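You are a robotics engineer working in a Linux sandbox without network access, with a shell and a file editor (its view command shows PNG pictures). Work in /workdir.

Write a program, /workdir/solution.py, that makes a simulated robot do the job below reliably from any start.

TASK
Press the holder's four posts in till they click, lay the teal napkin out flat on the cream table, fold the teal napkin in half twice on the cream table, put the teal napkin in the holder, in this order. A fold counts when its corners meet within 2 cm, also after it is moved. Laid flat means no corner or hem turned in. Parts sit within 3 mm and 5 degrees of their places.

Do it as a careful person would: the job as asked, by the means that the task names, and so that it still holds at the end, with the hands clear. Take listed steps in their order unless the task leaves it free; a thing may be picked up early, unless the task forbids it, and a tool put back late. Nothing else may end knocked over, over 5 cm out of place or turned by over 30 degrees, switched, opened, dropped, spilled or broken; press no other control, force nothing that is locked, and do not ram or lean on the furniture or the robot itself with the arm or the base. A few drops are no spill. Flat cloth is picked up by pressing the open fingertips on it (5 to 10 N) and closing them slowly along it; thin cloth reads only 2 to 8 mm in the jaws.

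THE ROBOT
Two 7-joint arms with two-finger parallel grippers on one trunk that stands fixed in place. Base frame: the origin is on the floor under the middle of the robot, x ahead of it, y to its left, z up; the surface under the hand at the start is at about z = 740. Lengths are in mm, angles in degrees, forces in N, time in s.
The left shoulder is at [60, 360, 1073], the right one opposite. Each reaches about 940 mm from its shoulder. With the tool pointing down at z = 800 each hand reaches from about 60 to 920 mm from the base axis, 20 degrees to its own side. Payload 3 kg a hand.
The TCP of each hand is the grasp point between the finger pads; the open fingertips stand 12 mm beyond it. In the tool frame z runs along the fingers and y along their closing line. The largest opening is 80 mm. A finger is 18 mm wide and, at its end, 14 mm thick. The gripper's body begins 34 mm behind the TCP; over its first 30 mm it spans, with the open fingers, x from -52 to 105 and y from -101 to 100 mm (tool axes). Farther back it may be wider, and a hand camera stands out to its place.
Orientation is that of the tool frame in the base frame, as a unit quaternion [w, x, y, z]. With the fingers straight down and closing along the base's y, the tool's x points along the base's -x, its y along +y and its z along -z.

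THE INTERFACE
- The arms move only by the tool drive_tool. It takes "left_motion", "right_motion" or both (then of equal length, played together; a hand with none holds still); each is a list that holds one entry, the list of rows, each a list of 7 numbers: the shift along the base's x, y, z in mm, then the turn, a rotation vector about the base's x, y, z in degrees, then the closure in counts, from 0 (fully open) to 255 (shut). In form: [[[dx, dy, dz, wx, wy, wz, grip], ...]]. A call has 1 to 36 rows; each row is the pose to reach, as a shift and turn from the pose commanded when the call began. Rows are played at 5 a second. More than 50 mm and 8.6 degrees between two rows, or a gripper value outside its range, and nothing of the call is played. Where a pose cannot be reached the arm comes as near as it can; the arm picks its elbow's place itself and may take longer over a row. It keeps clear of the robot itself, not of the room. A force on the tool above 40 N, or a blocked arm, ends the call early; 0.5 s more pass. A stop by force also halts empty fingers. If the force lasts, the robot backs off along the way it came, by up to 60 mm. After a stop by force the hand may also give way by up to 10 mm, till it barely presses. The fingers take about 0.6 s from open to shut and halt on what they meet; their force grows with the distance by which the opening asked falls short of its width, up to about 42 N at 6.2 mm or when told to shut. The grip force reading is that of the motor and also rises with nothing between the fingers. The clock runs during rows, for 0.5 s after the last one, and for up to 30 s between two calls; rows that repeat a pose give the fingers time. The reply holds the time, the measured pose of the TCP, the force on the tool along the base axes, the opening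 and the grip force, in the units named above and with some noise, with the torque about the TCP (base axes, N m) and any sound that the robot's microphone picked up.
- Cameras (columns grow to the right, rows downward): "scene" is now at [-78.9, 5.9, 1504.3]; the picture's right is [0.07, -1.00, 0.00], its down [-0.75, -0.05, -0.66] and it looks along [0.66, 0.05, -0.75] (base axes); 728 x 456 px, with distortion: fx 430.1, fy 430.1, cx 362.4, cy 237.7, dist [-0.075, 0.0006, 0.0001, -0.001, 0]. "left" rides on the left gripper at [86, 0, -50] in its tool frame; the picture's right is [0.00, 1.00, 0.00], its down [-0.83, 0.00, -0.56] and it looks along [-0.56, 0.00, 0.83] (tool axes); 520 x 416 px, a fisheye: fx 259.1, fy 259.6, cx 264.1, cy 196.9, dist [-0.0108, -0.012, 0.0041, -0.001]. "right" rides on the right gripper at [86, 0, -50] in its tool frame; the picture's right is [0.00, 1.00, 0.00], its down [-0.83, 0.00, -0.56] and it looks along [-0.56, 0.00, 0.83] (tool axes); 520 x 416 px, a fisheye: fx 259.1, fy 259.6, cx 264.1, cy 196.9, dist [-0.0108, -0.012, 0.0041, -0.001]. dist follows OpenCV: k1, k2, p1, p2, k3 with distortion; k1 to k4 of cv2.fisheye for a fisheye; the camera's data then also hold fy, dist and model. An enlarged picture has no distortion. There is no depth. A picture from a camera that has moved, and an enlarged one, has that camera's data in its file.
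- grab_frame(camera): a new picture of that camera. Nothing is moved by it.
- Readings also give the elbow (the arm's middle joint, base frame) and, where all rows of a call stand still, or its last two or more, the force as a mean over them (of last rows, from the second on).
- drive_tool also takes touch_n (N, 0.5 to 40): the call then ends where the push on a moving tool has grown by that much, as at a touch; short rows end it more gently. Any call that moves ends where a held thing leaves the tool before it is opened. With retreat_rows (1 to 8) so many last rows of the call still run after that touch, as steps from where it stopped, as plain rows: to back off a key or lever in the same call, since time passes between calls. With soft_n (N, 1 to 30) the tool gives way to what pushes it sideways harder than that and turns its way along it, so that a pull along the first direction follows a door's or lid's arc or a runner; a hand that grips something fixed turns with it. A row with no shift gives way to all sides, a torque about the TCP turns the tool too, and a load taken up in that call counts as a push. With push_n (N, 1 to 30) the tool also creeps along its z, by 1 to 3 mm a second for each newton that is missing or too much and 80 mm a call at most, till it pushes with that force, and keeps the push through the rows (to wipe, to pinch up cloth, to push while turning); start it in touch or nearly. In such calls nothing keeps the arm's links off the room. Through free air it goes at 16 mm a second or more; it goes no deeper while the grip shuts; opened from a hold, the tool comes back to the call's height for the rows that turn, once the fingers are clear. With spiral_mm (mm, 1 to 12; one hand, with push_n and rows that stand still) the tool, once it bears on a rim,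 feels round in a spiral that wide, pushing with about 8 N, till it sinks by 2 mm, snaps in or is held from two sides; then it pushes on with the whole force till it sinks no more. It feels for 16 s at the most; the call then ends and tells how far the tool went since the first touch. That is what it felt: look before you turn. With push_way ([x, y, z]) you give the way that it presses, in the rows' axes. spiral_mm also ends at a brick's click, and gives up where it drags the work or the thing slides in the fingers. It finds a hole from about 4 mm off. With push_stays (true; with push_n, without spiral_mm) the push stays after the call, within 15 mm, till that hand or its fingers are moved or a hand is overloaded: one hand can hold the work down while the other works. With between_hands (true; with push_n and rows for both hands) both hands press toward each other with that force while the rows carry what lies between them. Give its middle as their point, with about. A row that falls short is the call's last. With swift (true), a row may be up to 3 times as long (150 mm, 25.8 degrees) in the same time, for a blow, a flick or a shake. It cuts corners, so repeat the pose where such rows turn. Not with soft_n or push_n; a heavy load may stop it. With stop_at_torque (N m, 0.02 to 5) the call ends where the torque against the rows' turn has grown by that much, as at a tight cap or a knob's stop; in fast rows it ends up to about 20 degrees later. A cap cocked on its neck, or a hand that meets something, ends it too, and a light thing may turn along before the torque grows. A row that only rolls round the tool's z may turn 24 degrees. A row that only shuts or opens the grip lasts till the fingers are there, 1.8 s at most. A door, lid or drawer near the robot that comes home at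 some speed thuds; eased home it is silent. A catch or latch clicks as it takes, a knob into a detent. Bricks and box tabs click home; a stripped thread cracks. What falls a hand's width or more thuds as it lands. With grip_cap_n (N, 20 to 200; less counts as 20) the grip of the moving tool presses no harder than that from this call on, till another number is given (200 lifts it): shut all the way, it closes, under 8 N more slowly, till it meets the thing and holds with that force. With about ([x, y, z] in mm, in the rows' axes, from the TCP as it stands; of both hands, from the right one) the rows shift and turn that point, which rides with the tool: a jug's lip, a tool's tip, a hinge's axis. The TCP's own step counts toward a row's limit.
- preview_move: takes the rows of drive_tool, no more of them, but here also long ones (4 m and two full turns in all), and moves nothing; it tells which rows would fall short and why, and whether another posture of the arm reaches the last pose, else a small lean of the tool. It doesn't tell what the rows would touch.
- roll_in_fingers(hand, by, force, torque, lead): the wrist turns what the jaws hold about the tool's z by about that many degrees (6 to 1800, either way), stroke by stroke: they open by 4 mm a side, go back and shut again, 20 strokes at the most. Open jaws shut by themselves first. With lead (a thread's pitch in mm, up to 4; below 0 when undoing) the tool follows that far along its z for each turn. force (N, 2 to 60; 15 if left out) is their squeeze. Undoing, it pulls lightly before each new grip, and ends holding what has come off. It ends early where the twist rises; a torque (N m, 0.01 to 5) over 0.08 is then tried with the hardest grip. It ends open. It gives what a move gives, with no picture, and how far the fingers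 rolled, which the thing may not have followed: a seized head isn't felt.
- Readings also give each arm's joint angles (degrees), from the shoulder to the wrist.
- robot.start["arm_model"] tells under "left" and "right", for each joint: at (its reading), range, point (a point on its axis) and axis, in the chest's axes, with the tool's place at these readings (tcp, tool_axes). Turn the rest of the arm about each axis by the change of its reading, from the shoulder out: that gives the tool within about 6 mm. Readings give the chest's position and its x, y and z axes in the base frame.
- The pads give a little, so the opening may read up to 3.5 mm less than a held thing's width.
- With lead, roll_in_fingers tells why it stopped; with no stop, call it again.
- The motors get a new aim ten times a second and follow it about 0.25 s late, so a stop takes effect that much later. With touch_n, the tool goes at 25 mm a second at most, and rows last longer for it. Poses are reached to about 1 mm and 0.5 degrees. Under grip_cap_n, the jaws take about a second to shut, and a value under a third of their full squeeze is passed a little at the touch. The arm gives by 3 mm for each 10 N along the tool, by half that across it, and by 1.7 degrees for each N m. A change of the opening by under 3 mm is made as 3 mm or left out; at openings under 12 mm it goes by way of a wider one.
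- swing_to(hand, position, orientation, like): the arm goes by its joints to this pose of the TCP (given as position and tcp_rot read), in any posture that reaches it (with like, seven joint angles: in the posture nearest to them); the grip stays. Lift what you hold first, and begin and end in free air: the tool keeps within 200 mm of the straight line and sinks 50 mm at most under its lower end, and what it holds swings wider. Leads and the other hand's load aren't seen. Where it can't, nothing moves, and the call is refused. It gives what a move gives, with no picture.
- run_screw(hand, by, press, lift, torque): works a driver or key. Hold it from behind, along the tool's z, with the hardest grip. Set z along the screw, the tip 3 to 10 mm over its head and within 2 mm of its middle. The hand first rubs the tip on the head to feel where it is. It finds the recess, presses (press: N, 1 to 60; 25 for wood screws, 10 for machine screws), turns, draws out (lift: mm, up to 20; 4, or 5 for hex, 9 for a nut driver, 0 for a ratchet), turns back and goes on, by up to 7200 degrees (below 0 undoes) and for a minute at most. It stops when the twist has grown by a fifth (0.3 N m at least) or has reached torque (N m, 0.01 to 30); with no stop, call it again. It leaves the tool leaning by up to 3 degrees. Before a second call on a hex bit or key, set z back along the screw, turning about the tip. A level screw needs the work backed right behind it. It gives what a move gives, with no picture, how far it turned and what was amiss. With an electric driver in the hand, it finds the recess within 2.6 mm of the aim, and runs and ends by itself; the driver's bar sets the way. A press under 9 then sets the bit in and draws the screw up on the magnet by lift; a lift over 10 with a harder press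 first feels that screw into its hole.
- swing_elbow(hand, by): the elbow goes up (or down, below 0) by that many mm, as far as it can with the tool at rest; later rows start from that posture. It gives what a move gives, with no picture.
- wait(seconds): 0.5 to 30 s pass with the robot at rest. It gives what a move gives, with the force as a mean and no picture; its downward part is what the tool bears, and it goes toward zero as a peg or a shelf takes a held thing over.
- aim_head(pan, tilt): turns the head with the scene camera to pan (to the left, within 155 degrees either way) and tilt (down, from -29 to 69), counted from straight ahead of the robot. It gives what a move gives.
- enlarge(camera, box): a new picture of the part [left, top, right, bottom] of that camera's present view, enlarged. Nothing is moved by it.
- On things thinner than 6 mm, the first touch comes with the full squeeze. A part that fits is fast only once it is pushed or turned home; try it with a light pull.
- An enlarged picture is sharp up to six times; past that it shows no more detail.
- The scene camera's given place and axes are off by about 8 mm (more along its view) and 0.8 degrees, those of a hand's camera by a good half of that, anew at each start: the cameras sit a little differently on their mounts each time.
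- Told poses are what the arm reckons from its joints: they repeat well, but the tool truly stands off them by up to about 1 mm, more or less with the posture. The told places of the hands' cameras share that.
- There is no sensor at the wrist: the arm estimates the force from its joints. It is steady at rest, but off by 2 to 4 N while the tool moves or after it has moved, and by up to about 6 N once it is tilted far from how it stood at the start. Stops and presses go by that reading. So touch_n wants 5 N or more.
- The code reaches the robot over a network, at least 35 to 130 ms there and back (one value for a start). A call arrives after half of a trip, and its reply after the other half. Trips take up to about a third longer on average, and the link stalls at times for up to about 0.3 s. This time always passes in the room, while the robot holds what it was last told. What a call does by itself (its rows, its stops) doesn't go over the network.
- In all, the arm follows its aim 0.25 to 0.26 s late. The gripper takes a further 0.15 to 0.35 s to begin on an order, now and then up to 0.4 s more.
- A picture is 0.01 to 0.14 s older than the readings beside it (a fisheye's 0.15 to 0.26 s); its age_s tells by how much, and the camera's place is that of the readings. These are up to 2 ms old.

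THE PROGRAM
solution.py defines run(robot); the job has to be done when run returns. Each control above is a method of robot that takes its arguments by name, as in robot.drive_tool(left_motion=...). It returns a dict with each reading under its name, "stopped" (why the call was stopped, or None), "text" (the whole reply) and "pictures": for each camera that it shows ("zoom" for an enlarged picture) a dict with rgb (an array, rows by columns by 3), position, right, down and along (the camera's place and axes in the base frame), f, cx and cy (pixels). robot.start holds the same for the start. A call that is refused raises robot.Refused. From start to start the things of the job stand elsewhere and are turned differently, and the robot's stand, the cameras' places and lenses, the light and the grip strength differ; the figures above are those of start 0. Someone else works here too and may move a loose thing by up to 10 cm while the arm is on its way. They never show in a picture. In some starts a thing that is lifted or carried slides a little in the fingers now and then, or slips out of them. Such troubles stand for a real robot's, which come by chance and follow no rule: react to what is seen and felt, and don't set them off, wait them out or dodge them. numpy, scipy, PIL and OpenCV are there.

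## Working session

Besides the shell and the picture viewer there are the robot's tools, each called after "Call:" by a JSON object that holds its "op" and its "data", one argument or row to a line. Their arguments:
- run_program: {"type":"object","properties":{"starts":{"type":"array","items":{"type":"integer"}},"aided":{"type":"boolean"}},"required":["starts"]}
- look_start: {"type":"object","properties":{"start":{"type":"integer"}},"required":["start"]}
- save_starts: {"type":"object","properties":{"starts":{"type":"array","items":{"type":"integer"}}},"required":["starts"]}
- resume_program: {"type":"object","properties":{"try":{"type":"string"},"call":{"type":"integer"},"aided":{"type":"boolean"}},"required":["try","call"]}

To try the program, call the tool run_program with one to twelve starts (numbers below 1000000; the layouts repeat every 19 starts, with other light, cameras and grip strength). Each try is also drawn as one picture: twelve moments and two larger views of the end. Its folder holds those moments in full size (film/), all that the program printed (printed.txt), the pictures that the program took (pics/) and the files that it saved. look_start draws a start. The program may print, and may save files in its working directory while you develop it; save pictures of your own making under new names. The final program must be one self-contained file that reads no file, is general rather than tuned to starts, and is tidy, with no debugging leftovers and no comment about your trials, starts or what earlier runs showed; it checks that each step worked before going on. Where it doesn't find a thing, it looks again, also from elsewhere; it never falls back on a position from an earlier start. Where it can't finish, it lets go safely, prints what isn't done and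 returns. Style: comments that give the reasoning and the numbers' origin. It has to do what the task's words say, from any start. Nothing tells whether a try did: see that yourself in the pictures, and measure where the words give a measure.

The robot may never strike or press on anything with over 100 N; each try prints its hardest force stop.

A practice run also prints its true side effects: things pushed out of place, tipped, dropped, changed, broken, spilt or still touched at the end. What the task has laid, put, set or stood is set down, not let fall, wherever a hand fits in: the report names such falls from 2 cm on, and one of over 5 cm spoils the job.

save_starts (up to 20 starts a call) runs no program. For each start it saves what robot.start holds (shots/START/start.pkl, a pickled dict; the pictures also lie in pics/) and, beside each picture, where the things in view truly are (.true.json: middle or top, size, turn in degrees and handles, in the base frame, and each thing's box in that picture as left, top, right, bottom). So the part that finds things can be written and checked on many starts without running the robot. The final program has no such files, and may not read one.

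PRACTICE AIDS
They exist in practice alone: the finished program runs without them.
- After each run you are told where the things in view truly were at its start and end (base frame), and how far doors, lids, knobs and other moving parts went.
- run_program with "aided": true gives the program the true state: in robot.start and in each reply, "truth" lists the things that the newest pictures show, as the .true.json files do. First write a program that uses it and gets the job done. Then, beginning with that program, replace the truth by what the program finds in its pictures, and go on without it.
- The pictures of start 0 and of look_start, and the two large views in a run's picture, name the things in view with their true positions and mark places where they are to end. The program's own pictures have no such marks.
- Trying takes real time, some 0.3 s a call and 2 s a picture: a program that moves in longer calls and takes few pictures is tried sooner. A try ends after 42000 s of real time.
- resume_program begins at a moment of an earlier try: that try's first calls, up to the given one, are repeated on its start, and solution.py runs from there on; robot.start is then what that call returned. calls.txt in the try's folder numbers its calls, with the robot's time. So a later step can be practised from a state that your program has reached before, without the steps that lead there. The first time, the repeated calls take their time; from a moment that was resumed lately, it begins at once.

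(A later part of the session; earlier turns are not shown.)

```bash
cd /workdir; cat src/g_napkin.py src/h_main.py
```

```text
# ---- Steps 2 to 4: the napkin ----

WIDEST_HOLD = 340.0     # two corners of a hem are held about 310 apart
FOLD_HANG = 170.0       # how deep a half hangs under the fingertips, less what is in the jaws
NEAREST_X = 310.0       # the hands fold up no closer to the trunk


class Napkin:
    """Lays the napkin flat, folds it twice and puts it in the holder."""

    def __init__(self, room):
        self.room, self.rig, self.hands = room, room.rig, Hands(room)
        self.near = room.table[0] - TABLE_SIZE[0] / 2
        self.lane = 0.0
        self.laid = None    # where the hands last let go, and the way they were going
        self.rim = 0.0      # how much of the pale line shows along the last crease
        self.chance = np.random.default_rng(0)

    def clear_lane(self):
        """Slides the holder to the table's right edge; the work is done between it and the block."""
        room = self.room
        room.slide_holder(np.array([np.clip(room.holder[0], self.near + 150, 660),
                                    room.table[1] - TABLE_SIZE[1] / 2 + 142, 90 * round(room.holder[2] / 90)]), 15.0, 8.0)
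        room.refind_block()
        right = placed(rectangle(HOLDER_SIDE, HOLDER_SIDE), room.holder)[:, 1].max()
        left = placed(rectangle(*BLOCK_SIZE), room.block)[:, 1].min()
        self.lane = min(right + 280, max((right + left) / 2, left - 225))
        log("lane", round(self.lane), "near", round(self.near), "between", round(right), round(left)); dump_state(room)  # DEV

    def see(self, tag="", level=TABLE_Z + 2):
        """The napkin's outline from the head, which turns if it has to search."""
        room = self.room
        room.park()
        for aim in HEAD_AIMS:
            view, cream = room.look_from(aim), room.cream["scene"]
            rough = Outline(view, cream, room.table, level)
            if rough.found:
                low, high = rough.points.min(0) - 60, rough.points.max(0) + 60
                view = self.rig.enlarge(view, [(x, y, level) for x in (low[0], high[0]) for y in (low[1], high[1])])
                outline = Outline(view, cream, room.table, level)
                if outline.found:
                    keep(room, tag, view); log("SEE", tag, outline.box.round(), round(outline.length), round(outline.width), "fill", round(outline.fill, 3), "area", round(outline.area / 1000), "C", sum(t.true for t in outline.tips), told(self.rig), "t", round(self.rig.now["time_s"]))  # DEV
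                    return outline
        raise Trouble("the napkin is not to be seen")

    def sight(self, outline, pinches, poses):
        """Hovers and returns each hand's (view, shift of the cloth from the outline); None if that fails."""
        if not self.hands.hover(pinches, poses):
            log("  hover failed", self.hands.poses())  # DEV
            return None
        sights = {}
        for hand, pinch in pinches.items():
            view = self.room.look(hand)
            shift, agreement = outline.shift_to(view, self.room.cream[hand], pinch.place)
            keep(self.room, "hover", view, hand); log("  shift", hand, shift, round(agreement, 2))  # DEV
            if agreement < 0.5:     # it has been moved; cloth that is in its place scores 0.8 and more
                return None
            sights[hand] = view, shift
        return sights

    def lay_way(self, hold, end, angle, length, hang, way=1):
        """The way that lifts a cloth of that length, which hangs `hang` deep, and lays it down behind the hands.

        They stop at `end`. Where the reach allows, the hem first touches on a slope of 1 in 3, so it trails and
        cannot tuck under; from then on the hands go ahead faster than they sink, which draws the cloth straight.
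        """
        ahead = way * heading(angle)
        for lead in (125, 90, 60, 35, 10):
            start = end - (length + lead) * ahead
            if start[0] > NEAREST_X and hold.poses(start, TOUCH_Z + hang + 35, angle):
                break
        marks = ((length + lead, hang + 5), (length - 25, hang - 50), (55, 32), (22, 9), (0, 8))
        return (hold.lift_way(start, TOUCH_Z + hang + 35, angle),
                [hold.poses(end - back * ahead, TOUCH_Z + z, angle) for back, z in marks])

    # -- laying it flat --

    def is_flat(self, outline):
        """A full square with four true corners; a hem turned in takes 23 mm off a side."""
        return (sum(tip.true for tip in outline.tips) == 4 and outline.fill > 0.945
                and outline.area > 0.945 * (NAPKIN - LINE) ** 2)

    def tip_worth(self, tip):
        """How likely a tip is one of the napkin's corners; they hang lowest, so they trail when it is laid down."""
        behind = 0.0 if self.laid is None else (self.laid[0] - tip.place) @ self.laid[1]
        return (3.0 if tip.true else np.interp(tip.opening, (60, 100, 140), (1.6, 1.0, 0.2))) + np.interp(behind, (70, 220), (0, 2))

    def pair_worth(self, outline, a, b):
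        """How likely two tips are the ends of one hem; from those the napkin hangs flat."""
        span, line = dist(a.place, b.place), unit(b.place - a.place)
        worth = self.tip_worth(a) + self.tip_worth(b) + np.interp(span, (150, 340, 390, 430), (0, 1.5, 1.5, -3))
        # Between opposite corners the outline is much longer than a hem.
        worth += np.interp(abs(wrap(a.along - b.along, outline.girth)), (400, 480), (0, -5))
        # A true corner's hems run off at 135 degrees to its way out.
        return worth + sum(np.interp(tip.out @ way, (-0.96, -0.86, -0.5, -0.2), (-2, 1.5, 1.5, 0))
                           for tip, way in ((a, line), (b, -line)) if tip.true)

    def tip_pinch(self, tip):
        return Pinch(tip.place - 28 * tip.out, angle_of(tip.out) + 90, slack=60)

    def hem_pinches(self, left, right, inward):
        """Each hand rakes its corner along the hem, so that nothing is left beyond the fingers to turn over."""
        along = unit(left.place - right.place)
        return {hand: Pinch(tip.place - SIDE[hand] * (PINCH_JAWS / 2 + 3) * along + 4 * inward,
                            angle_of(inward), sweep=-SIDE[hand] * along * PINCH_JAWS / 2)
                for hand, tip in (("left", left), ("right", right))}

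    def moves(self, outline):
        """(worth, pinches, angle, way) of the ways to take the napkin up and lay it down more open.

        An edge is drawn the way it faces, so the cloth doesn't turn over in the fingers.
        """
        moves = []
        for left, right in itertools.permutations(outline.tips, 2):
            span, angle = dist(left.place, right.place), wrap(angle_of(left.place - right.place) - 90)
            pinches = {"left": self.tip_pinch(left), "right": self.tip_pinch(right)}
            # The arms need more room when one hand is behind the other, and most with the right one ahead.
            if dist(*(pinch.place for pinch in pinches.values())) < np.interp(angle, (-60, -30, 35, 60), (260, 165, 165, 210)):
                continue
            if -60 < angle < 100:
                worth = self.pair_worth(outline, left, right) - abs(angle) / 50
                way = 1 if ((left.place + right.place) / 2 - outline.middle) @ heading(angle) > 0 else -1
                moves.append((worth, pinches, 0, way))
                if 300 < span < 385 and max(left.opening, right.opening) < 115 and outline.area > 0.6 * NAPKIN ** 2:
                    moves.append((worth + 2, self.hem_pinches(left, right, -way * heading(angle)), 0, way))
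        for tip, hand, angle in itertools.product(outline.tips, HANDS, (-35, -15)):
            moves.append((self.tip_worth(tip) - 1.5 - angle / 70, {hand: self.tip_pinch(tip)}, angle, 1))
        # Some chance keeps a move that achieved nothing from coming again and again.
        return sorted(moves, key=lambda move: -move[0] - 0.6 * self.chance.random())

    def spread(self, outline, pinches, angle, way):
        """Takes the napkin up by those pinches, draws it taut and lays it down; False if no way is found."""
        hands = self.hands
        size = (350.0, 320.0) if len(pinches) == 2 else (450.0, 420.0)
        end = np.array([max(780, self.near + 400) if way > 0 else max(400, self.near + 20), self.lane])
        end[1] += 200 * heading(angle)[1]

        def route(hold):
            lift = self.lay_way(hold, end, angle, *size, way)[0]
            hold.gap = hold.gap and max(hold.gap, 290.0 if any(pinches["left"].sweep) else WIDEST_HOLD)
            return lift + self.lay_way(hold, end, angle, *size, way)[1]

        poses = hands.plan(pinches, route)
        if poses is None:
            return False
        log(" move", "hem" if any(next(iter(pinches.values())).sweep) else "tips", way, {h: p.place.astype(int) for h, p in pinches.items()})  # DEV
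        sights = self.sight(outline, pinches, poses)
        if sights is None:
            return True
        poses = {hand: pose.moved(at(sights[hand][1], 0)) for hand, pose in poses.items()}
        hands.pinch(poses)
        for hand, pose in poses.items():
            deeper = pose.moved(at(12 * unit(outline.middle - pose.p[:2]), 0))
            if not hands.holds(hand) and hands.clear(hand, deeper, 56.0):
                hands.pinch({hand: deeper}, 56.0)
        if all(map(hands.holds, poses)):
            if hands.carry(route(Hold(hands.poses()))[:5], 200):
                hands.draw_taut(WIDEST_HOLD, 8.0)
            log("  hang", round(Hold(hands.poses()).gap), [self.rig.width(h) for h in poses], told(self.rig))  # DEV
            hands.carry(self.lay_way(Hold(hands.poses()), end, angle, *size, way)[1], 150)
            self.laid = end, way * heading(angle)
        hands.let_go()
        return True

    def open_further(self, outline):
        if not any(self.spread(outline, *move[1:]) for move in self.moves(outline)):
            raise Trouble("no part of the napkin can be reached")

    # -- folding --

    def fold(self, outline, across, insets, jaws, middle, angle, order=(HANDS,)):
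        """Halves the napkin: both hands pinch the crease and lift it, so the halves hang together, and lay it down.

        `across` is about the direction square to the crease. The folded cloth comes to lie round `middle`,
        with the crease toward `angle`. False if nothing was moved.
        """
        hands = self.hands
        ahead = outline.side(across)[0]
        along, reach = outline.side(across + 90)

        def route(hold):
            return sum(self.lay_way(hold, middle + 73 * heading(angle), angle, NAPKIN / 2 - 5, FOLD_HANG), [])

        for inset in insets:
            pinches = {hand: Pinch(outline.box[:2] + SIDE[hand] * (reach - inset[hand]) * along, angle_of(along), jaws, push=9)
                       for hand in HANDS}
            poses = hands.plan(pinches, route)
            if poses and (inset is insets[-1] or not any(pose.tilt for pose in poses.values())):
                break
        sights = poses and self.sight(outline, pinches, poses)
        if not sights:
            log("  no fold", poses)  # DEV
            return False
        # The napkin's middle runs along one edge of its middle line: the edge toward the bordered hem.
        offset = LINE / 2 * outline.bordered_way(ahead)
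        for hand, (view, shift) in sights.items():
            place = pinches[hand].place + shift
            line = find_line(view, self.room.cream[hand], place - SIDE[hand] * 10 * along, ahead)
            place = place + offset + (0 if line is None else (line - place) @ ahead * ahead)
            poses[hand] = poses[hand].moved(at(place - pinches[hand].place, 0))
        self.rim = 6.0 if offset @ heading(Hold(poses).angle) > 0 else 0.0
        log("  centring", centring(self.rig, poses, ahead, offset), order)  # DEV
        for group in order:
            held = hands.pinch({hand: poses[hand] for hand in group})
            if len(group) == 1: keep(self.room, "seq", self.rig.look("left"), "left")  # DEV
            if not held:
                break
        self.lay_folded(route, jaws, angle, 110)
        return True

    def lay_folded(self, route, jaws, angle, speed):
        """Lifts the pinched crease and lays the cloth down along a route."""
        hands = self.hands
        if all(map(hands.holds, HANDS)):
            way = route(Hold(hands.poses()))
            hands.carry(way[:5], 120, rest=4)
            for h in HANDS: keep(self.room, "hang", self.rig.look(h), h)  # DEV
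            log("  hang", [self.rig.width(h) for h in HANDS], told(self.rig))  # DEV
            if TAUT(self.room):  # DEV
                hands.draw_taut(Hold(hands.poses()).gap + 16, 3.0); self.rig.look("left"); log("  hang", round(Hold(hands.poses()).gap), told(self.rig)); way = route(Hold(hands.poses()))  # DEV
            hands.carry(way[5:], speed)
        # The trailing fingers stand still as the jaws open, so the crease falls forward.
        hands.let_go(dict.fromkeys(HANDS, jaws / 2 * heading(angle)))

    def fold_first(self, outline):
        """Lays the strip aslant: the hands can't stand behind each other as close as the second fold needs."""
        insets = [{"left": 18, "right": right} for right in (18, 32, 46, 60)]
        return self.fold(outline, 0, insets, 60.0, np.array([max(575, self.near + 215), self.lane - 20]), -50)

    def fold_second(self, outline):
        """Wider jaws, for the lower layer's ridge rises less than the upper one's."""
        inset = dict.fromkeys(HANDS, outline.width / 2 - 78)
        return self.fold(outline, outline.box[2], [inset], 72.0, np.array([575.0, 165.0]), 0, ORDER(self.room))

    def is_strip(self, outline):
        return 345 < outline.length < 385 and 170 < outline.width < 200 and outline.fill > 0.91

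    def is_square(self, outline):
        return outline.length < 202 and outline.width > 165 and outline.fill > 0.925

    # -- into the holder --

    def fetch_holder(self):
        """Slides the holder to where both hands reach it, to the right of the folded napkin."""
        room = self.room
        room.slide_holder(np.array([np.clip(room.holder[0], self.near + 150, 590), -140.0, 90 * round(room.holder[2] / 90)]))

    def take_crease(self, outline, facing, spacing, route, angle, speed):
        """Takes the folded napkin up by its crease, which stands up aslant, and lays it down along a route."""
        hands = self.hands
        out, reach = outline.side(facing)
        for jaws, depth, sweep, push in CREASE(self.room):
            log("  crease", jaws, depth, sweep, push, "rim", self.rim)  # DEV
            inward = (depth - self.rim) * -out
            pinches = {hand: Pinch(outline.box[:2] + reach * out + inward + SIDE[hand] * spacing * left_of(out),
                                   angle_of(out) + 90, jaws, -sweep * out, push=push) for hand in HANDS}
            poses = hands.plan(pinches, route)
            sights = poses and self.sight(outline, pinches, poses)
            if not sights:
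                log("  no crease", poses)  # DEV
                return False
            for hand, (view, shift) in sights.items():
                guess = pinches[hand].place - inward + shift
                edge = find_edge(view, self.room.cream[hand], guess, out)
                log("  edge", guess, edge)  # DEV
                poses[hand] = poses[hand].moved(at((guess if edge is None else edge) + inward - pinches[hand].place, 0))
            held = hands.pinch(poses)
            for h in HANDS: keep(self.room, "crease", self.rig.look(h), h)  # DEV
            self.lay_folded(route, jaws, angle, speed)
            if held:
                break
        return True

    def lay_again(self, outline, middle, angle, spacing):
        def route(hold):
            return sum(self.lay_way(hold, middle + 80 * heading(angle), angle, NAPKIN / 2 - 5, FOLD_HANG + 5), [])

        return self.take_crease(outline, angle, spacing, route, angle, 110)

    def load(self, outline):
        """Lays the napkin down between the posts; its hems come down just behind the nearest one."""
        holder = self.room.holder
        angle = wrap(holder[2], 90)
        hang = FOLD_HANG
        marks = ((-95, hang + 70), (-102, hang + 5), (-55, hang - 15), (0, 112), (60, 38), (85, 14))

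        def route(hold):
            lay = [hold.poses(holder[:2] + s * heading(angle), HOLDER_Z + TIP + z, angle) for s, z in marks]
            lift = hold.lift_way(holder[:2] + marks[0][0] * heading(angle), HOLDER_Z + TIP + marks[0][1], angle)
            return [hold.poses(hold.middle, HOLDER_Z + TIP + marks[0][1], hold.angle)] + [
                poses and {h: pose.at_height(HOLDER_Z + TIP + marks[0][1]) for h, pose in poses.items()} for poses in lift[1:]] + lay[1:]

        return self.take_crease(outline, 0, 75, route, angle, 70)

    def is_loaded(self, outline):
        own = (outline.points - self.room.holder[:2]) @ np.array([heading(self.room.holder[2]), heading(self.room.holder[2] + 90)]).T
        return np.abs(own).max() < 125 and outline.length < 205 and outline.width > 145 and outline.fill > 0.88

    def run(self):
        """Each step is checked by a look; where one has failed, the napkin is laid flat again."""
        steps = ((self.is_flat, self.fold_first), (self.is_strip, self.fold_second), (self.is_square, self.load))
        self.clear_lane()
        done = 0
        for _ in range(40):
            outline = self.see(f"s{done}", HOLDER_Z + 6 if done == 3 else TABLE_Z + 2)
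            if done == 3 and self.is_loaded(outline):
                return
            if done < 3 and steps[done][0](outline):
                if done == 2:
                    self.fetch_holder()
                    outline = self.see("fetched")
                if any(steps[done][1](outline if k == 0 else self.see("again")) for k in range(2)):
                    done += 1
                    continue
                outline = self.see("stuck")
            if done:
                self.clear_lane()
                outline, done = self.see("redo"), 0
            self.open_further(outline)
        raise Trouble("the napkin is not folded and in the holder")
# ---- The job ----

def run(robot):
    room = Room(robot)
    left_to_do = ["posts pressed in", "napkin laid flat, folded twice and put in the holder"]
    try:
        if not (room.survey() or room.survey()):
            raise Trouble("the holder's holes could not be made out")
        Posts(room).run()
        left_to_do.pop(0)
        log("posts done", room.rig.now["time_s"])  # DEV
        Napkin(room).run()
        left_to_do.pop(0)
    except Trouble as trouble:
        print(f"Not done: {'; '.join(left_to_do)} ({trouble}).")
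    if room.home is not None:
        room.slide_holder(room.home)
    room.park()
    Napkin(room).see("end", HOLDER_Z + 6)  # DEV
```

```bash
cd /workdir; cat src/zdev.py src/z15.py src/z16.py src/build.py src/lg.sh; cat /tmp/ed.py /tmp/mv.sh /tmp/top.py /tmp/tuck.py /tmp/pale2.py src/sheet.py
```

```text
SAVED=[]
def nap(rig):
    t=rig.now.get('truth') or []; t=t['things'] if isinstance(t,dict) else t
    return next((x for x in t if x['name']=='teal napkin'),None)
def corners(rig):
    n=nap(rig); return None if n is None else np.array(n['own_corners'])
def keep(room,tag,v,camera='scene'):
    SAVED.append(dict(tag=tag,camera=camera,picture=v.picture,mount=room.rig.mount[camera],cream=room.cream[camera],truth=nap(room.rig),table=room.table,holder=room.holder,block=room.block))
    pickle.dump(SAVED,open('seen.pkl','wb'))
def dump_state(room):
    pickle.dump(dict(mount=room.rig.mount,cream=room.cream,table=room.table,holder=room.holder,block=room.block,home=room.home,seated=room.seated),open('state.pkl','wb'))
def restore(room):
    import base64
    s=pickle.loads(base64.b64decode(STATE)); room.rig.mount.update(s.pop('mount')); room.__dict__.update(s); dump_state(room)
def told(rig):
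    n=nap(rig)
    if n is None: return ''
    C=np.array(n['own_corners']); d=lambda i,j: round(dist(C[i],C[j]))
    return f"| open {n['lies_open']} top {n['top_z']:.0f} hems {d(0,1)} {d(1,2)} {d(2,3)} {d(3,0)} diag {d(0,2)} {d(1,3)} z {C[:,2].astype(int)}"
def centring(rig,poses,ahead,offset):
    C=corners(rig)
    if C is None: return ''
    C=C[:,:2]; s=C@ahead; lo,hi=C[s<s.mean()],C[s>=s.mean()]; a=left_of(ahead); out=[]
    for h,p in poses.items():
        f=lambda S: np.interp(p.p[:2]@a,*zip(*sorted((c@a,c@ahead) for c in S))) if np.ptp(S@a)>100 else (S@ahead).mean()
        out.append(round(p.p[:2]@ahead-(f(lo)+f(hi))/2,1))
    return out,'border ok' if (C[0]-C.mean(0))@offset>0 else 'BORDER WRONG'
HOLDERS=np.array([[604, -82], [653, -169], [452, -187], [489, -148], [570, -197], [602, -277], [557, -118], [490, -12], [662, -166], [627, -216], [660, -147], [669, -214], [530, -87], [694, -195], [519, -75], [468, -175], [546, -122], [789, -148], [729, -228]])
def K(room): return int(np.argmin(np.linalg.norm(HOLDERS-room.home[:2],axis=1)))
TAUT=lambda room: K(room)%2
ORDER=lambda room: (("right",),("left",)) if K(room)//2%2 else (HANDS,)
HOVER=lambda room: 7
VAR=[0]
CREASE=lambda room: ([(34,9,5,0),(44,7,22,7)],[(38,1,17,5),(44,7,22,7)])[VAR[0]%2]
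def stretch_out(n,o):
    room,hands,rig=n.room,n.hands,n.rig; C=corners(rig)
    if C is None: return
    i=0 if dist(C[0],C[2])<dist(C[1],C[3]) else 1
    a,b=sorted((C[i,:2],C[i+2,:2]),key=lambda c:-c[1]); u=unit(a-b)
    pinches={'left':Pinch(a-45*u,0,0.0,slack=60),'right':Pinch(b+45*u,0,0.0,slack=60)}
    poses=hands.plan(pinches,lambda hold:[hold.poses(hold.middle,800,hold.angle)])
    if not poses or not hands.hover(pinches,poses): return log('  no stretch')
    rig.go({h:p.moved(30*UP) for h,p in poses.items()},speed=150); rig.go({h:p.moved(10*UP) for h,p in poses.items()},speed=40)
    hands.press(5,poses); hands.work_jaws(0.0,{h:SIDE[h]*u*16 for h in HANDS},8,push_n=5,push_way=STRAIGHT_DOWN)
    rig.look('left'); log('  stretched',[rig.force(h) for h in HANDS],told(rig))
    hands.shift(40*UP,speed=80)
def run(robot):
    room=Room(robot); rig=room.rig
    try:
        if not (room.survey() or room.survey()): raise Trouble('holes')
        Posts(room).run(); log('posts done',rig.now['time_s'])
        n=Napkin(room); n.clear_lane(); k=K(room); log('layout',k)
        for i in range(13):
            o=n.see('s0')
            if n.is_flat(o): break
            n.open_further(o)
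        else: raise Trouble('not flat')
        log('FLAT after',i)
        if k%3==0: rig.wait(30); o=n.see('waited')
        if k%3==1: stretch_out(n,o); o=n.see('stretched')
        n.fold_first(o) or n.fold_first(n.see('again')); o=n.see('s1')
        C=corners(rig); d=sorted(dist(C[j],C[j-1]) for j in range(4))
        if d[1]>17: n.lay_again(o,np.array([max(575,n.near+215),n.lane-20]),-50,160); o=n.see('s1b')
        n.fold_second(o) or n.fold_second(n.see('again')); o=n.see('s2')
        for v in (0,1):
            VAR[0]=v; n.lay_again(o,np.array([575.,165.]),0,75); o=n.see('s2'+'hr'[v])
        VAR[0]=0; n.fetch_holder(); n.load(n.see('fetched')); n.see('s3',HOLDER_Z+6)
    except Trouble as e: print('trouble',e)
    if room.home is not None: room.slide_holder(room.home)
    room.park()
def peek(room,tag,k):
    rig=room.rig; room.park(); v=room.look('scene'); C=corners(rig); c=C[k]
    z=rig.enlarge(v,[at(c[:2]+d,c[2]+h) for d in rectangle(130,130) for h in (0,30)]); log(tag,C[k],told(rig))
def brush(n,a,b,push=5):
    H,rig=n.hands,n.rig
    for hand in HANDS:
        pinches={hand:Pinch(a,angle_of(b-a),0.0,slack=90)}
        poses=H.plan(pinches,lambda hold:[hold.poses(b,760,hold.angle)])
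        if poses: break
    H.hover(pinches,poses); rig.go({h:p.moved(30*UP) for h,p in poses.items()},speed=150); rig.go({h:p.moved(10*UP) for h,p in poses.items()},speed=40)
    return hand,poses[hand]
def run(robot):
    room=Room(robot); restore(room); rig=room.rig; n=Napkin(room); H=n.hands; n.lane=186
    o=n.see('s0'); peek(room,'tuck',1)
    far=sorted((t for t in o.tips if t.place[0]>650 and t.true),key=lambda t:-t.place[1])
    hang=H.draw_taut
    def look_hang(*a):
        hang(*a); v=room.look('scene'); C=corners(rig); rig.enlarge(v,[C[1]+d for d in ((0,-70,-40),(0,70,90))]); log('hanging',C,told(rig))
    H.draw_taut=look_hang
    n.spread(o,n.hem_pinches(far[0],far[1],np.array([-1.,0])),0,-1)
    o=n.see('flipped')
    for k in (1,0,3): peek(room,'flipped',k)
    C=corners(rig)[:,:2]; out=unit(C[1]-C[3]); K=C[1]
    hand,pose=brush(n,K-45*out,K+45*out)
    rig.go({hand:pose.moved(4.5*UP)},speed=30); log('at',rig.pose(hand),rig.force(hand))
    rig.go({hand:pose.moved(at(55*out,4.5))},speed=40); log('brushed',rig.pose(hand),rig.force(hand))
    H.shift(40*UP,speed=80); o=n.see('brushed'); peek(room,'brushed',1)
    C=corners(rig)[:,:2]; K=C[1]
    hand,pose=brush(n,K-14*out,K+45*out); H.press(10,[hand]); rig.wait(3); H.shift(40*UP,speed=80); o=n.see('pressed'); peek(room,'pressed',1)
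import sys,glob,re
# usage: build.py main_file [final]
parts=sorted(glob.glob('/workdir/src/[a-y]_*.py'))+[f'/workdir/src/{sys.argv[1]}']
final='final' in sys.argv
if not final: parts.insert(-1,'/workdir/src/zdev.py')
out=[]
for p in parts:
    t=open(p).read()
    if final:
        t=re.sub(r'(?ms)^[ ]*# DEV<\n.*?^[ ]*# DEV>\n','',t)
        t=''.join(l for l in t.splitlines(True) if '# DEV' not in l)
    out.append(t.strip('\n')+'\n')
st=[a[6:] for a in sys.argv if a.startswith('state=')]
if st:
    import base64; out.append('STATE=%r\n'%base64.b64encode(open(f'/workdir/runs/{st[0]}/state.pkl','rb').read()))
src='\n\n'.join(out)
src=re.sub(r'\n{4,}','\n\n\n',src)
compile(src,'solution.py','exec')
open('/workdir/solution.py','w').write(src)
print(len(src.splitlines()),'lines')
#!/bin/bash
# usage: lg.sh RUNDIR [sed range | -N for tail] [width] [extra grep -v]
f() { grep -v "ELBOW\|   holder \[\|mounts\|   block \[\|   post \[\|as was asked\|   bar \|   lying \[${4:+\|$4}" $1/log.txt | sed 's/; the commanded pose.*{/ {/; s/stopped in //; s/ lean \[ *-\?0\.[0-9]* *-\?0\.[0-9]* *\]//g; s/np.float64//g; s/array//g; s/\.0\b//g; s/  */ /g' | cut -c1-${3:-150}; }
if [[ $2 == -* ]]; then f "$@" | tail $2; else f "$@" | sed -n "${2:-1,40}p"; fi
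def sub(path, old, new, cnt=1):
    t=open(path).read()
    assert t.count(old)>=1, (path, old[:60])
    open(path,'w').write(t.replace(old,new) if cnt==0 else t.replace(old,new,cnt))
def between(path, a, b, new):
    t=open(path).read(); i=t.index(a); j=t.index(b,i) if b else len(t)
    open(path,'w').write(t[:i]+new+t[j:])
A,B,C,D,E_,F,G=['/workdir/src/%s.py'%n for n in('a_core','b_vision','c_room','d_posts','e_shape','f_cloth','g_main')]
#!/bin/bash
# one line per flatten move
for d in "$@"; do echo "== $d $(grep -h '^posts done\|^lane' runs/$d/log.txt | tr '\n' ' ')"; awk '/^ move/{printf "%s%s ", substr($2,1,1),($3>0?"+":"-"); if ($0 !~ /right/ || $0 !~ /left/) printf "1 "} /^SEE s0/{for(i=1;i<=NF;i++){if($i=="open")o=$(i+1); if($i=="C")c=$(i+1)}; printf "%s(%s) ",o,c} /blocked/{printf "B! "} /force on the tool/{printf "F! "} /left the tool/{printf "L! "} /hover failed/{printf "H! "} /^FLAT/{printf "FLAT"; exit}' <(sed -n '/^lane/,$p' runs/$d/log.txt); echo; done
import sys,pickle,cv2,numpy as np
sys.path.insert(0,'/workdir/src')
from dev import load_mod
m=load_mod()
# usage: top.py cols size run:t1,t2.. ; top-down views of the head's looks
cols,S=int(sys.argv[1]),int(sys.argv[2]); out=[]
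for a in sys.argv[3:]:
    run,_,sel=a.partition(':')
    D=[d for d in pickle.load(open(f'/workdir/runs/{run}/seen.pkl','rb')) if d['camera']=='scene']
    idx=range(len(D)) if not sel else [i for s in sel.split(',') for i in (range(int(s.split('..')[0]),min(len(D),int(s.split('..')[1])+1)) if '..' in s else [int(s)])]
    for i in idx:
        d=D[i]; v=m.View(d['picture'],d['mount']); o=m.Outline(v,d['cream'],d['table'])
        half=max(130.,min(250.,o.length/2+45))
        ch=m.Chart(o.box[:2],half,2*half/(S-1))
        im=v.sample(ch.grid(742))[...,::-1].copy(); im=np.clip(255*(im/255.)**.7,0,255).astype(np.uint8)
        if d['truth']:
            for k,c in enumerate(d['truth']['own_corners']):
                cv2.circle(im,tuple(int(x) for x in ch.cells(v.on_level(v.project(np.array([c],float)),742)[0])),4,(0,0,255),1)
        for t in o.tips: cv2.circle(im,tuple(int(x) for x in ch.cells(t.place)),2,(0,255,255) if t.true else (255,0,255),-1)
        cv2.putText(im,f"{run.split('start')[1]}:{i} {d['tag']}",(3,13),0,.45,(0,0,0),1); out.append(im[:S,:S])
while len(out)%cols: out.append(out[0]*0)
cv2.imwrite('/workdir/v/a.png',np.vstack([np.hstack(out[k:k+cols]) for k in range(0,len(out),cols)]))
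import sys,pickle,cv2,numpy as np,glob,re
sys.path.insert(0,'/workdir/src')
from dev import load_mod
m=load_mod()
for run in sys.argv[1:]:
    D=[d for d in pickle.load(open(f'runs/{run}/seen.pkl','rb')) if d['camera']=='scene']
    blocks=open(f'runs/{run}/log.txt').read().split('\nSEE ')[1:]
    print('==',run)
    for i,(d,b) in enumerate(zip(D,blocks)):
        if d['tag']!='s0' or not d['truth']: continue
        v=m.View(d['picture'],d['mount']); o=m.Outline(v,d['cream'],d['table']); C=np.array(d['truth']['own_corners'])
        P=v.on_level(v.project(C),742)
        depth=[round(cv2.pointPolygonTest(o.points.astype(np.float32),tuple(map(float,p)),True)) for p in P]
        s=''
        mv=re.search(r' move (\w+) (-?1)',b)
        for l in re.findall(r'  pinch (.*) off',b):
            for x,y,z,yaw in re.findall(r'<\[\s*([-\d.]+)\s+([-\d.]+)\s+([-\d.]+)\s*\] yaw (-?\d+)',l):
                p=np.array([float(x),float(y)]); k=np.argmin(np.linalg.norm(C[:,:2]-p,axis=1)); r=m.dist(C[k,:2],p)
                t=min(o.tips,key=lambda t:m.dist(t.place,p))
                if r<60: s+=f" c{k} r{r:.0f} a{abs(m.wrap(float(yaw)+90-m.angle_of(t.out),180)):.0f}"
        print(i,d['truth']['lies_open'],depth,mv and mv.group(1)[0]+mv.group(2)[0].replace('1','+'),s)
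import sys,pickle,cv2,numpy as np,glob
sys.path.insert(0,'/workdir/src')
from dev import load_mod
m=load_mod(); out=[]; rows=[]
for f in sorted(glob.glob('runs/043_start*/seen.pkl')):
  for i,d in enumerate(d for d in pickle.load(open(f,'rb')) if d['camera']=='scene'):
    if not d['truth'] or d['truth']['lies_open']<0.955: continue
    v=m.View(d['picture'],d['mount']); o=m.Outline(v,d['cream'],d['table'])
    ch=m.Chart(o.box[:2],225.,0.75); g=ch.grid(742); t=v.sample(g,m.tints(v,d['cream'],1.0))[...,0]
    whole=ch.mask(o.points); dist=m.ndimage.distance_transform_edt(~whole)*ch.step
    ring=(dist>16)&(dist<30)&m.seen(v,g)
    mask=(t-np.median(t[ring])<-0.035)&(dist<16)
    C=np.array(d['truth']['own_corners'])
    rgb=np.clip(255*(v.sample(g)[...,::-1]/255.)**.7,0,255).astype(np.uint8)
    cs=cv2.findContours(mask.astype(np.uint8),cv2.RETR_EXTERNAL,cv2.CHAIN_APPROX_NONE)[0]
    cv2.drawContours(rgb,cs,-1,(255,0,255),1)
    tiles=[]
    for c in m.placed(m.rectangle(372,372),(*o.box[:2],m.wrap(o.box[2],90))):
        k=np.argmin(np.linalg.norm(C[:,:2]-c,axis=1)); p=v.on_level(v.project(C[k:k+1]),742)[0]
        cv2.circle(rgb,tuple(int(x) for x in ch.cells(p)),3,(0,0,255),1)
        x,y=ch.cells(c+0.09*(o.box[:2]-c)).astype(int); tiles.append(rgb[max(y-47,0):,max(x-47,0):][:94,:94])
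    im=np.vstack([np.hstack([tiles[2],tiles[1]]),np.hstack([tiles[3],tiles[0]])]); im=cv2.copyMakeBorder(im,0,2,0,2,0)
    cv2.putText(im,f"{f.split('start')[1].split('/')[0]}:{i} {d['truth']['lies_open']}",(55,98),0,.45,(0,255,255),1); out.append(im)
while len(out)%8: out.append(out[0]*0)
cv2.imwrite('v/a.png',np.vstack([np.hstack(out[k:k+8]) for k in range(0,len(out),8)])); print(len(out)); print({k:v for k,v in d['truth'].items()})
import sys,glob,cv2,numpy as np,os
# usage: sheet.py runglob cols width [filters...]
run=sys.argv[1]; cols=int(sys.argv[2]); W=int(sys.argv[3]); flt=sys.argv[4:]
fs=[]
for d in sorted(glob.glob(f'/workdir/runs/{run}*') if '_start' not in run else glob.glob(f'/workdir/runs/{run}')):
    fs+=sorted(glob.glob(d+'/pics/*.png'))+sorted(f for f in glob.glob(d+'/*.png')+glob.glob(d+'/*/*.png')+glob.glob(d+'/*.jpg') if 'film' not in f and '/pics/' not in f)
fs=[f for f in fs if '/pics/000_' not in f]
def ok(f):
    b=os.path.basename(f)
    for x in flt:
        if '-' in x and x.replace('-','').isdigit():
            lo,hi=map(int,x.split('-')); n=b.split('_')[0]
            if n.isdigit() and lo<=int(n)<=hi and '/pics/' in f: return True
        elif x in b: return True
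    return not flt
fs=[f for f in fs if ok(f)]
ims=[cv2.imread(f) for f in fs]
A=float(os.environ.get('A',.8))
H=max(int(i.shape[0]*min(W/i.shape[1],W*A/i.shape[0])) for i in ims)+1
out=[]
for f,im in zip(fs,ims):
    s=min(W/im.shape[1],W*A/im.shape[0]); im=cv2.resize(im,None,fx=s,fy=s,interpolation=cv2.INTER_AREA)
    if '/pics/' in f: im=np.clip(255*(im/255.)**.75,0,255).astype(np.uint8)
    o=np.zeros((H,W,3),np.uint8); o[:im.shape[0],:im.shape[1]]=im[:H,:W]
    cv2.putText(o,f.split('/')[3].split('start')[-1]+':'+os.path.basename(f)[:-4],(3,14),0,.45,(0,255,255),1); out.append(o)
while len(out)%cols: out.append(out[0]*0)
cv2.imwrite('/workdir/v/a.png',np.vstack([np.hstack(out[k:k+cols]) for k in range(0,len(out),cols)]))
print(len(fs),'pictures')
```

```bash
cd /workdir; cat src/dev.py; ls runs | tr '\n' ' '; echo; grep -h -B1 "blocked" runs/043_start*/log.txt | grep -v "^--" | cut -c1-260 | head -30
```

```text
import sys,glob,json,pickle,os
sys.path.insert(0,'/workdir/src')
import numpy as np, cv2
def load_mod():
    import types
    m=types.ModuleType('sol')
    src='\n'.join(open(p).read() for p in sorted(glob.glob('/workdir/src/[a-y]_*.py')))
    open('/tmp/sol_dev.py','w').write(src)
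    exec(compile(src,'/tmp/sol_dev.py','exec'),m.__dict__); m.log=lambda *a: (print(*a) if os.environ.get('V') else None)
    return m
def pic(path):
    path=path[:-4] if path.endswith('.png') else path
    p=json.load(open(path+'.json'))
    for k in ('position','right','down','along','dist'):
        if k in p: p[k]=np.array(p[k],float)
    p['rgb']=cv2.imread(path+'.png')[...,::-1].copy(); return p
def sheet(ims,cols,W=None,name='a'):
    out=[]
    for im in ims:
        im=np.asarray(im)
        if im.dtype==bool: im=im.astype(np.uint8)*255
        if im.ndim==2: im=np.dstack([im]*3)
        im=np.clip(im,0,255).astype(np.uint8)
        if W: im=cv2.resize(im,None,fx=W/im.shape[1],fy=W/im.shape[1],interpolation=cv2.INTER_AREA)
        out.append(im)
    H=max(i.shape[0] for i in out); Wd=max(i.shape[1] for i in out)
    o=np.zeros((H*((len(out)+cols-1)//cols),Wd*cols,3),np.uint8)
    for k,im in enumerate(out): o[k//cols*H:k//cols*H+im.shape[0],k%cols*Wd:k%cols*Wd+im.shape[1]]=im
    cv2.imwrite(f'/workdir/v/{name}.png',o[...,::-1])
from layouts import layout, rect
import re
def mounts(d):
    l=[x for x in open(d+'/log.txt') if 'mounts' in x][0]
    return {c:np.array([float(v) for v in re.findall(r'-?[\d.]+',s)]) for c,s in re.findall(r"'(\w+)': array\(\[([^\]]*)\]",l)}
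002_start1 003_start0 004_start0 005_start18 005_start5 005_start9 006_start0 006_start17 006_start18 006_start2 006_start24 006_start7 007_start0 007_start18 007_start24 007_start7 008_start7 009_start0 009_start18 009_start5 009_start7 010_start0 010_start1 010_start15 010_start16 010_start17 010_start18 010_start5 010_start7 011_start1 011_start15 011_start17 011_start32 011_start5 011_start7 012_start32 013_start1 013_start15 013_start32 013_start7 014_start15 015_start1 015_start13 015_start15 015_start17 015_start5 015_start7 016_start0 016_start11 016_start14 016_start16 016_start2 016_start4 016_start7 016_start9 017_start0 017_start11 017_start14 017_start16 017_start4 017_start7 018_start9 019_start9 020_start9 021_start9 022_start9 023_start9 024_start9 025_start9 026_start9 027_start9 028_start9 029_start9 030_start9 031_start9 032_start9 033_start9 034_start9 035_start9 036_start9 037_start9 038_start9 039_start9 040_start9 041_start9 042_start9 043_start0 043_start1 043_start10 043_start11 043_start13 043_start2 043_start3 043_start4 043_start5 043_start6 043_start7 043_start8 044_start7 045_start7 046_start7 
      ELBOW [-132.2, 420.1, 1330.0] <[ 363.7  254.5 1176. ] yaw -143 lean [10.8 -7.2]> [17.4, -52.7, -0.1, 150.6, 3.8, 69.5, -127.2]
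      stop: stopped in row 17 (left hand): the arm was blocked; the commanded pose is now the measured one {'left': <[ 363.7  254.5 1176. ] yaw -143 lean [10.8 -7.2]>}
      ELBOW [-141.0, 434.2, 1319.0] <[ 358.5  258.3 1175.7] yaw -151 lean [12.7 -8.6]> [19.4, -55.6, -2.4, 152.9, 2.5, 68.0, -133.6]
      stop: stopped in row 3 (left hand): the arm was blocked (forearm on something outside); the commanded pose is now th {'left': <[ 358.5  258.3 1175.7] yaw -151 lean [12.7 -8.6]>}
      ELBOW [-139.8, 435.9, 1320.0] <[ 359.2  260.1 1114.3] yaw -151 lean [12.8 -8.4]> [19.5, -55.6, -3.1, 161.8, 2.0, 59.0, -133.9]
      stop: stopped in row 6 (left hand): the arm was blocked (forearm on something outside); the commanded pose is now th {'left': <[ 359.2  260.1 1114.3] yaw -151 lean [12.8 -8.4]>}
      ELBOW [-144.9, 420.0, 1319.9] <[ 360.3  261.9 1130.6] yaw -150 lean [12.7 -8.3]> [16.2, -55.5, -0.3, 159.3, 4.7, 61.8, -135.9]
      stop: stopped in row 3 (left hand): the arm was blocked (forearm on something outside); the commanded pose is now th {'left': <[ 360.3  261.9 1130.6] yaw -150 lean [12.7 -8.3]>}
      ELBOW [325.9, 428.1, 1249.9] <[636.1 233.  768.2] yaw -87 lean [0.1 0.7]> [-24.5, 44.8, 36.1, 113.7, -45.5, 36.5, -44.7]
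      stop: stopped in row 1 (left hand): the arm was blocked (forearm on something outside); the commanded pose is now th {'left': <[636.1 233.  768.2] yaw -87 lean [0.1 0.7]>, 'right': <[641.4  90.6 766.7] yaw 93 lean [-0.4 12.3]>}
      ELBOW [131.0, 426.9, 1385.0] <[417.6 235.5 890.6] yaw -89 lean [-5.5  0.7]> [-95.4, 16.1, 110.1, 155.4, -23.3, 38.3, -53.1]
      stop: stopped in row 14 (left hand): the arm was blocked (forearm on something outside); the commanded pose is now t {'left': <[417.6 235.5 890.6] yaw -89 lean [-5.5  0.7]>, 'right': <[420.6  92.7 891.2] yaw 92 lean [-5.9  3. ]>}
      ELBOW [-18.0, 433.1, 1382.0] <[348.1 233.6 961. ] yaw -86 lean [-0.2  0.1]> [33.9, -33.2, -12.0, 167.9, -9.3, 45.3, -56.0]
      stop: stopped in row 1 (left hand): the arm was blocked (forearm on something outside); the commanded pose is now th {'left': <[348.1 233.6 961. ] yaw -86 lean [-0.2  0.1]>, 'right': <[349.7  96.9 962.9] yaw 93 lean [ 0. -0.]>}
      ELBOW [123.1, 494.2, 1364.1] <[430.3 204.9 953.7] yaw -70 lean [0.3 0.8]> [-95.1, 30.2, 115.5, 151.6, -38.0, 49.3, -19.5]
      stop: stopped in row 16 (left hand): the arm was blocked (forearm on something outside); the commanded pose is now t {'left': <[430.3 204.9 953.7] yaw -70 lean [0.3 0.8]>, 'right': <[478.4  76.9 954.7] yaw 111 lean [0.3 0.1]>}
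      ELBOW [123.1, 495.0, 1364.0] <[426.8 205.  952.1] yaw -71 lean [-0.1  1.2]> [-95.1, 30.4, 115.6, 151.9, -38.1, 49.9, -20.3]
      stop: stopped in row 2 (left hand): the arm was blocked (forearm on something outside); the commanded pose is now th {'left': <[426.8 205.  952.1] yaw -71 lean [-0.1  1.2]>, 'right': <[472.6  76.6 952. ] yaw 110 lean [-0.1  0.1]>}
      ELBOW [168.0, 482.2, 1356.0] <[465.2 204.9 919.8] yaw -76 lean [0.4 0.3]> [-78.7, 28.2, 96.4, 146.9, -42.5, 44.7, -24.1]
      stop: stopped in row 8 (left hand): the arm was blocked; the commanded pose is now the measured one {'left': <[465.2 204.9 919.8] yaw -76 lean [0.4 0.3]>, 'right': <[502.3  84.6 913.9] yaw 104 lean [0.2 0. ]>}
      ELBOW [160.0, 493.1, 1353.9] <[451.4 207.  921.5] yaw -77 lean [-0.2  0.3]> [-82.1, 29.9, 99.7, 148.8, -43.3, 46.1, -24.8]
      stop: stopped in row 3 (left hand): the arm was blocked (forearm on something outside); the commanded pose is now th {'left': <[451.4 207.  921.5] yaw -77 lean [-0.2  0.3]>, 'right': <[483.6  86.2 916.2] yaw 103 lean [-0.7  0.1]>}
      ELBOW [139.1, 545.8, 1328.9] <[456.1 236.4 958.8] yaw -90 lean [0.1 0.2]> [-90.0, 40.2, 106.5, 147.6, -47.9, 57.0, -37.1]
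      stop: stopped in row 19 (left hand): the arm was blocked (forearm on something outside); the commanded pose is now t {'left': <[456.1 236.4 958.8] yaw -90 lean [0.1 0.2]>, 'right': <[451.   90.8 959.3] yaw 90 lean [ 0.1 -0.1]>}
      ELBOW [131.0, 535.8, 1339.0] <[453.  237.5 958.2] yaw -90 lean [0.6 0.7]> [-92.4, 37.9, 108.6, 148.8, -46.4, 55.1, -38.8]
      stop: stopped in row 4 (left hand): the arm was blocked (forearm on something outside); the commanded pose is now th {'left': <[453.  237.5 958.2] yaw -90 lean [0.6 0.7]>, 'right': <[452.5  84.7 958.7] yaw 90 lean [ 0.2 -0.2]>}
      ELBOW [121.0, 545.9, 1334.0] <[427.2 235.5 952.3] yaw -90 lean [-0.8  0.7]> [-94.9, 40.0, 111.0, 152.4, -46.6, 56.1, -37.4]
      stop: stopped in row 4 (left hand): the arm was blocked (forearm on something outside); the commanded pose is now th {'left': <[427.2 235.5 952.3] yaw -90 lean [-0.8  0.7]>, 'right': <[426.9  87.9 952.4] yaw 90 lean [-2.   0.2]>}
```

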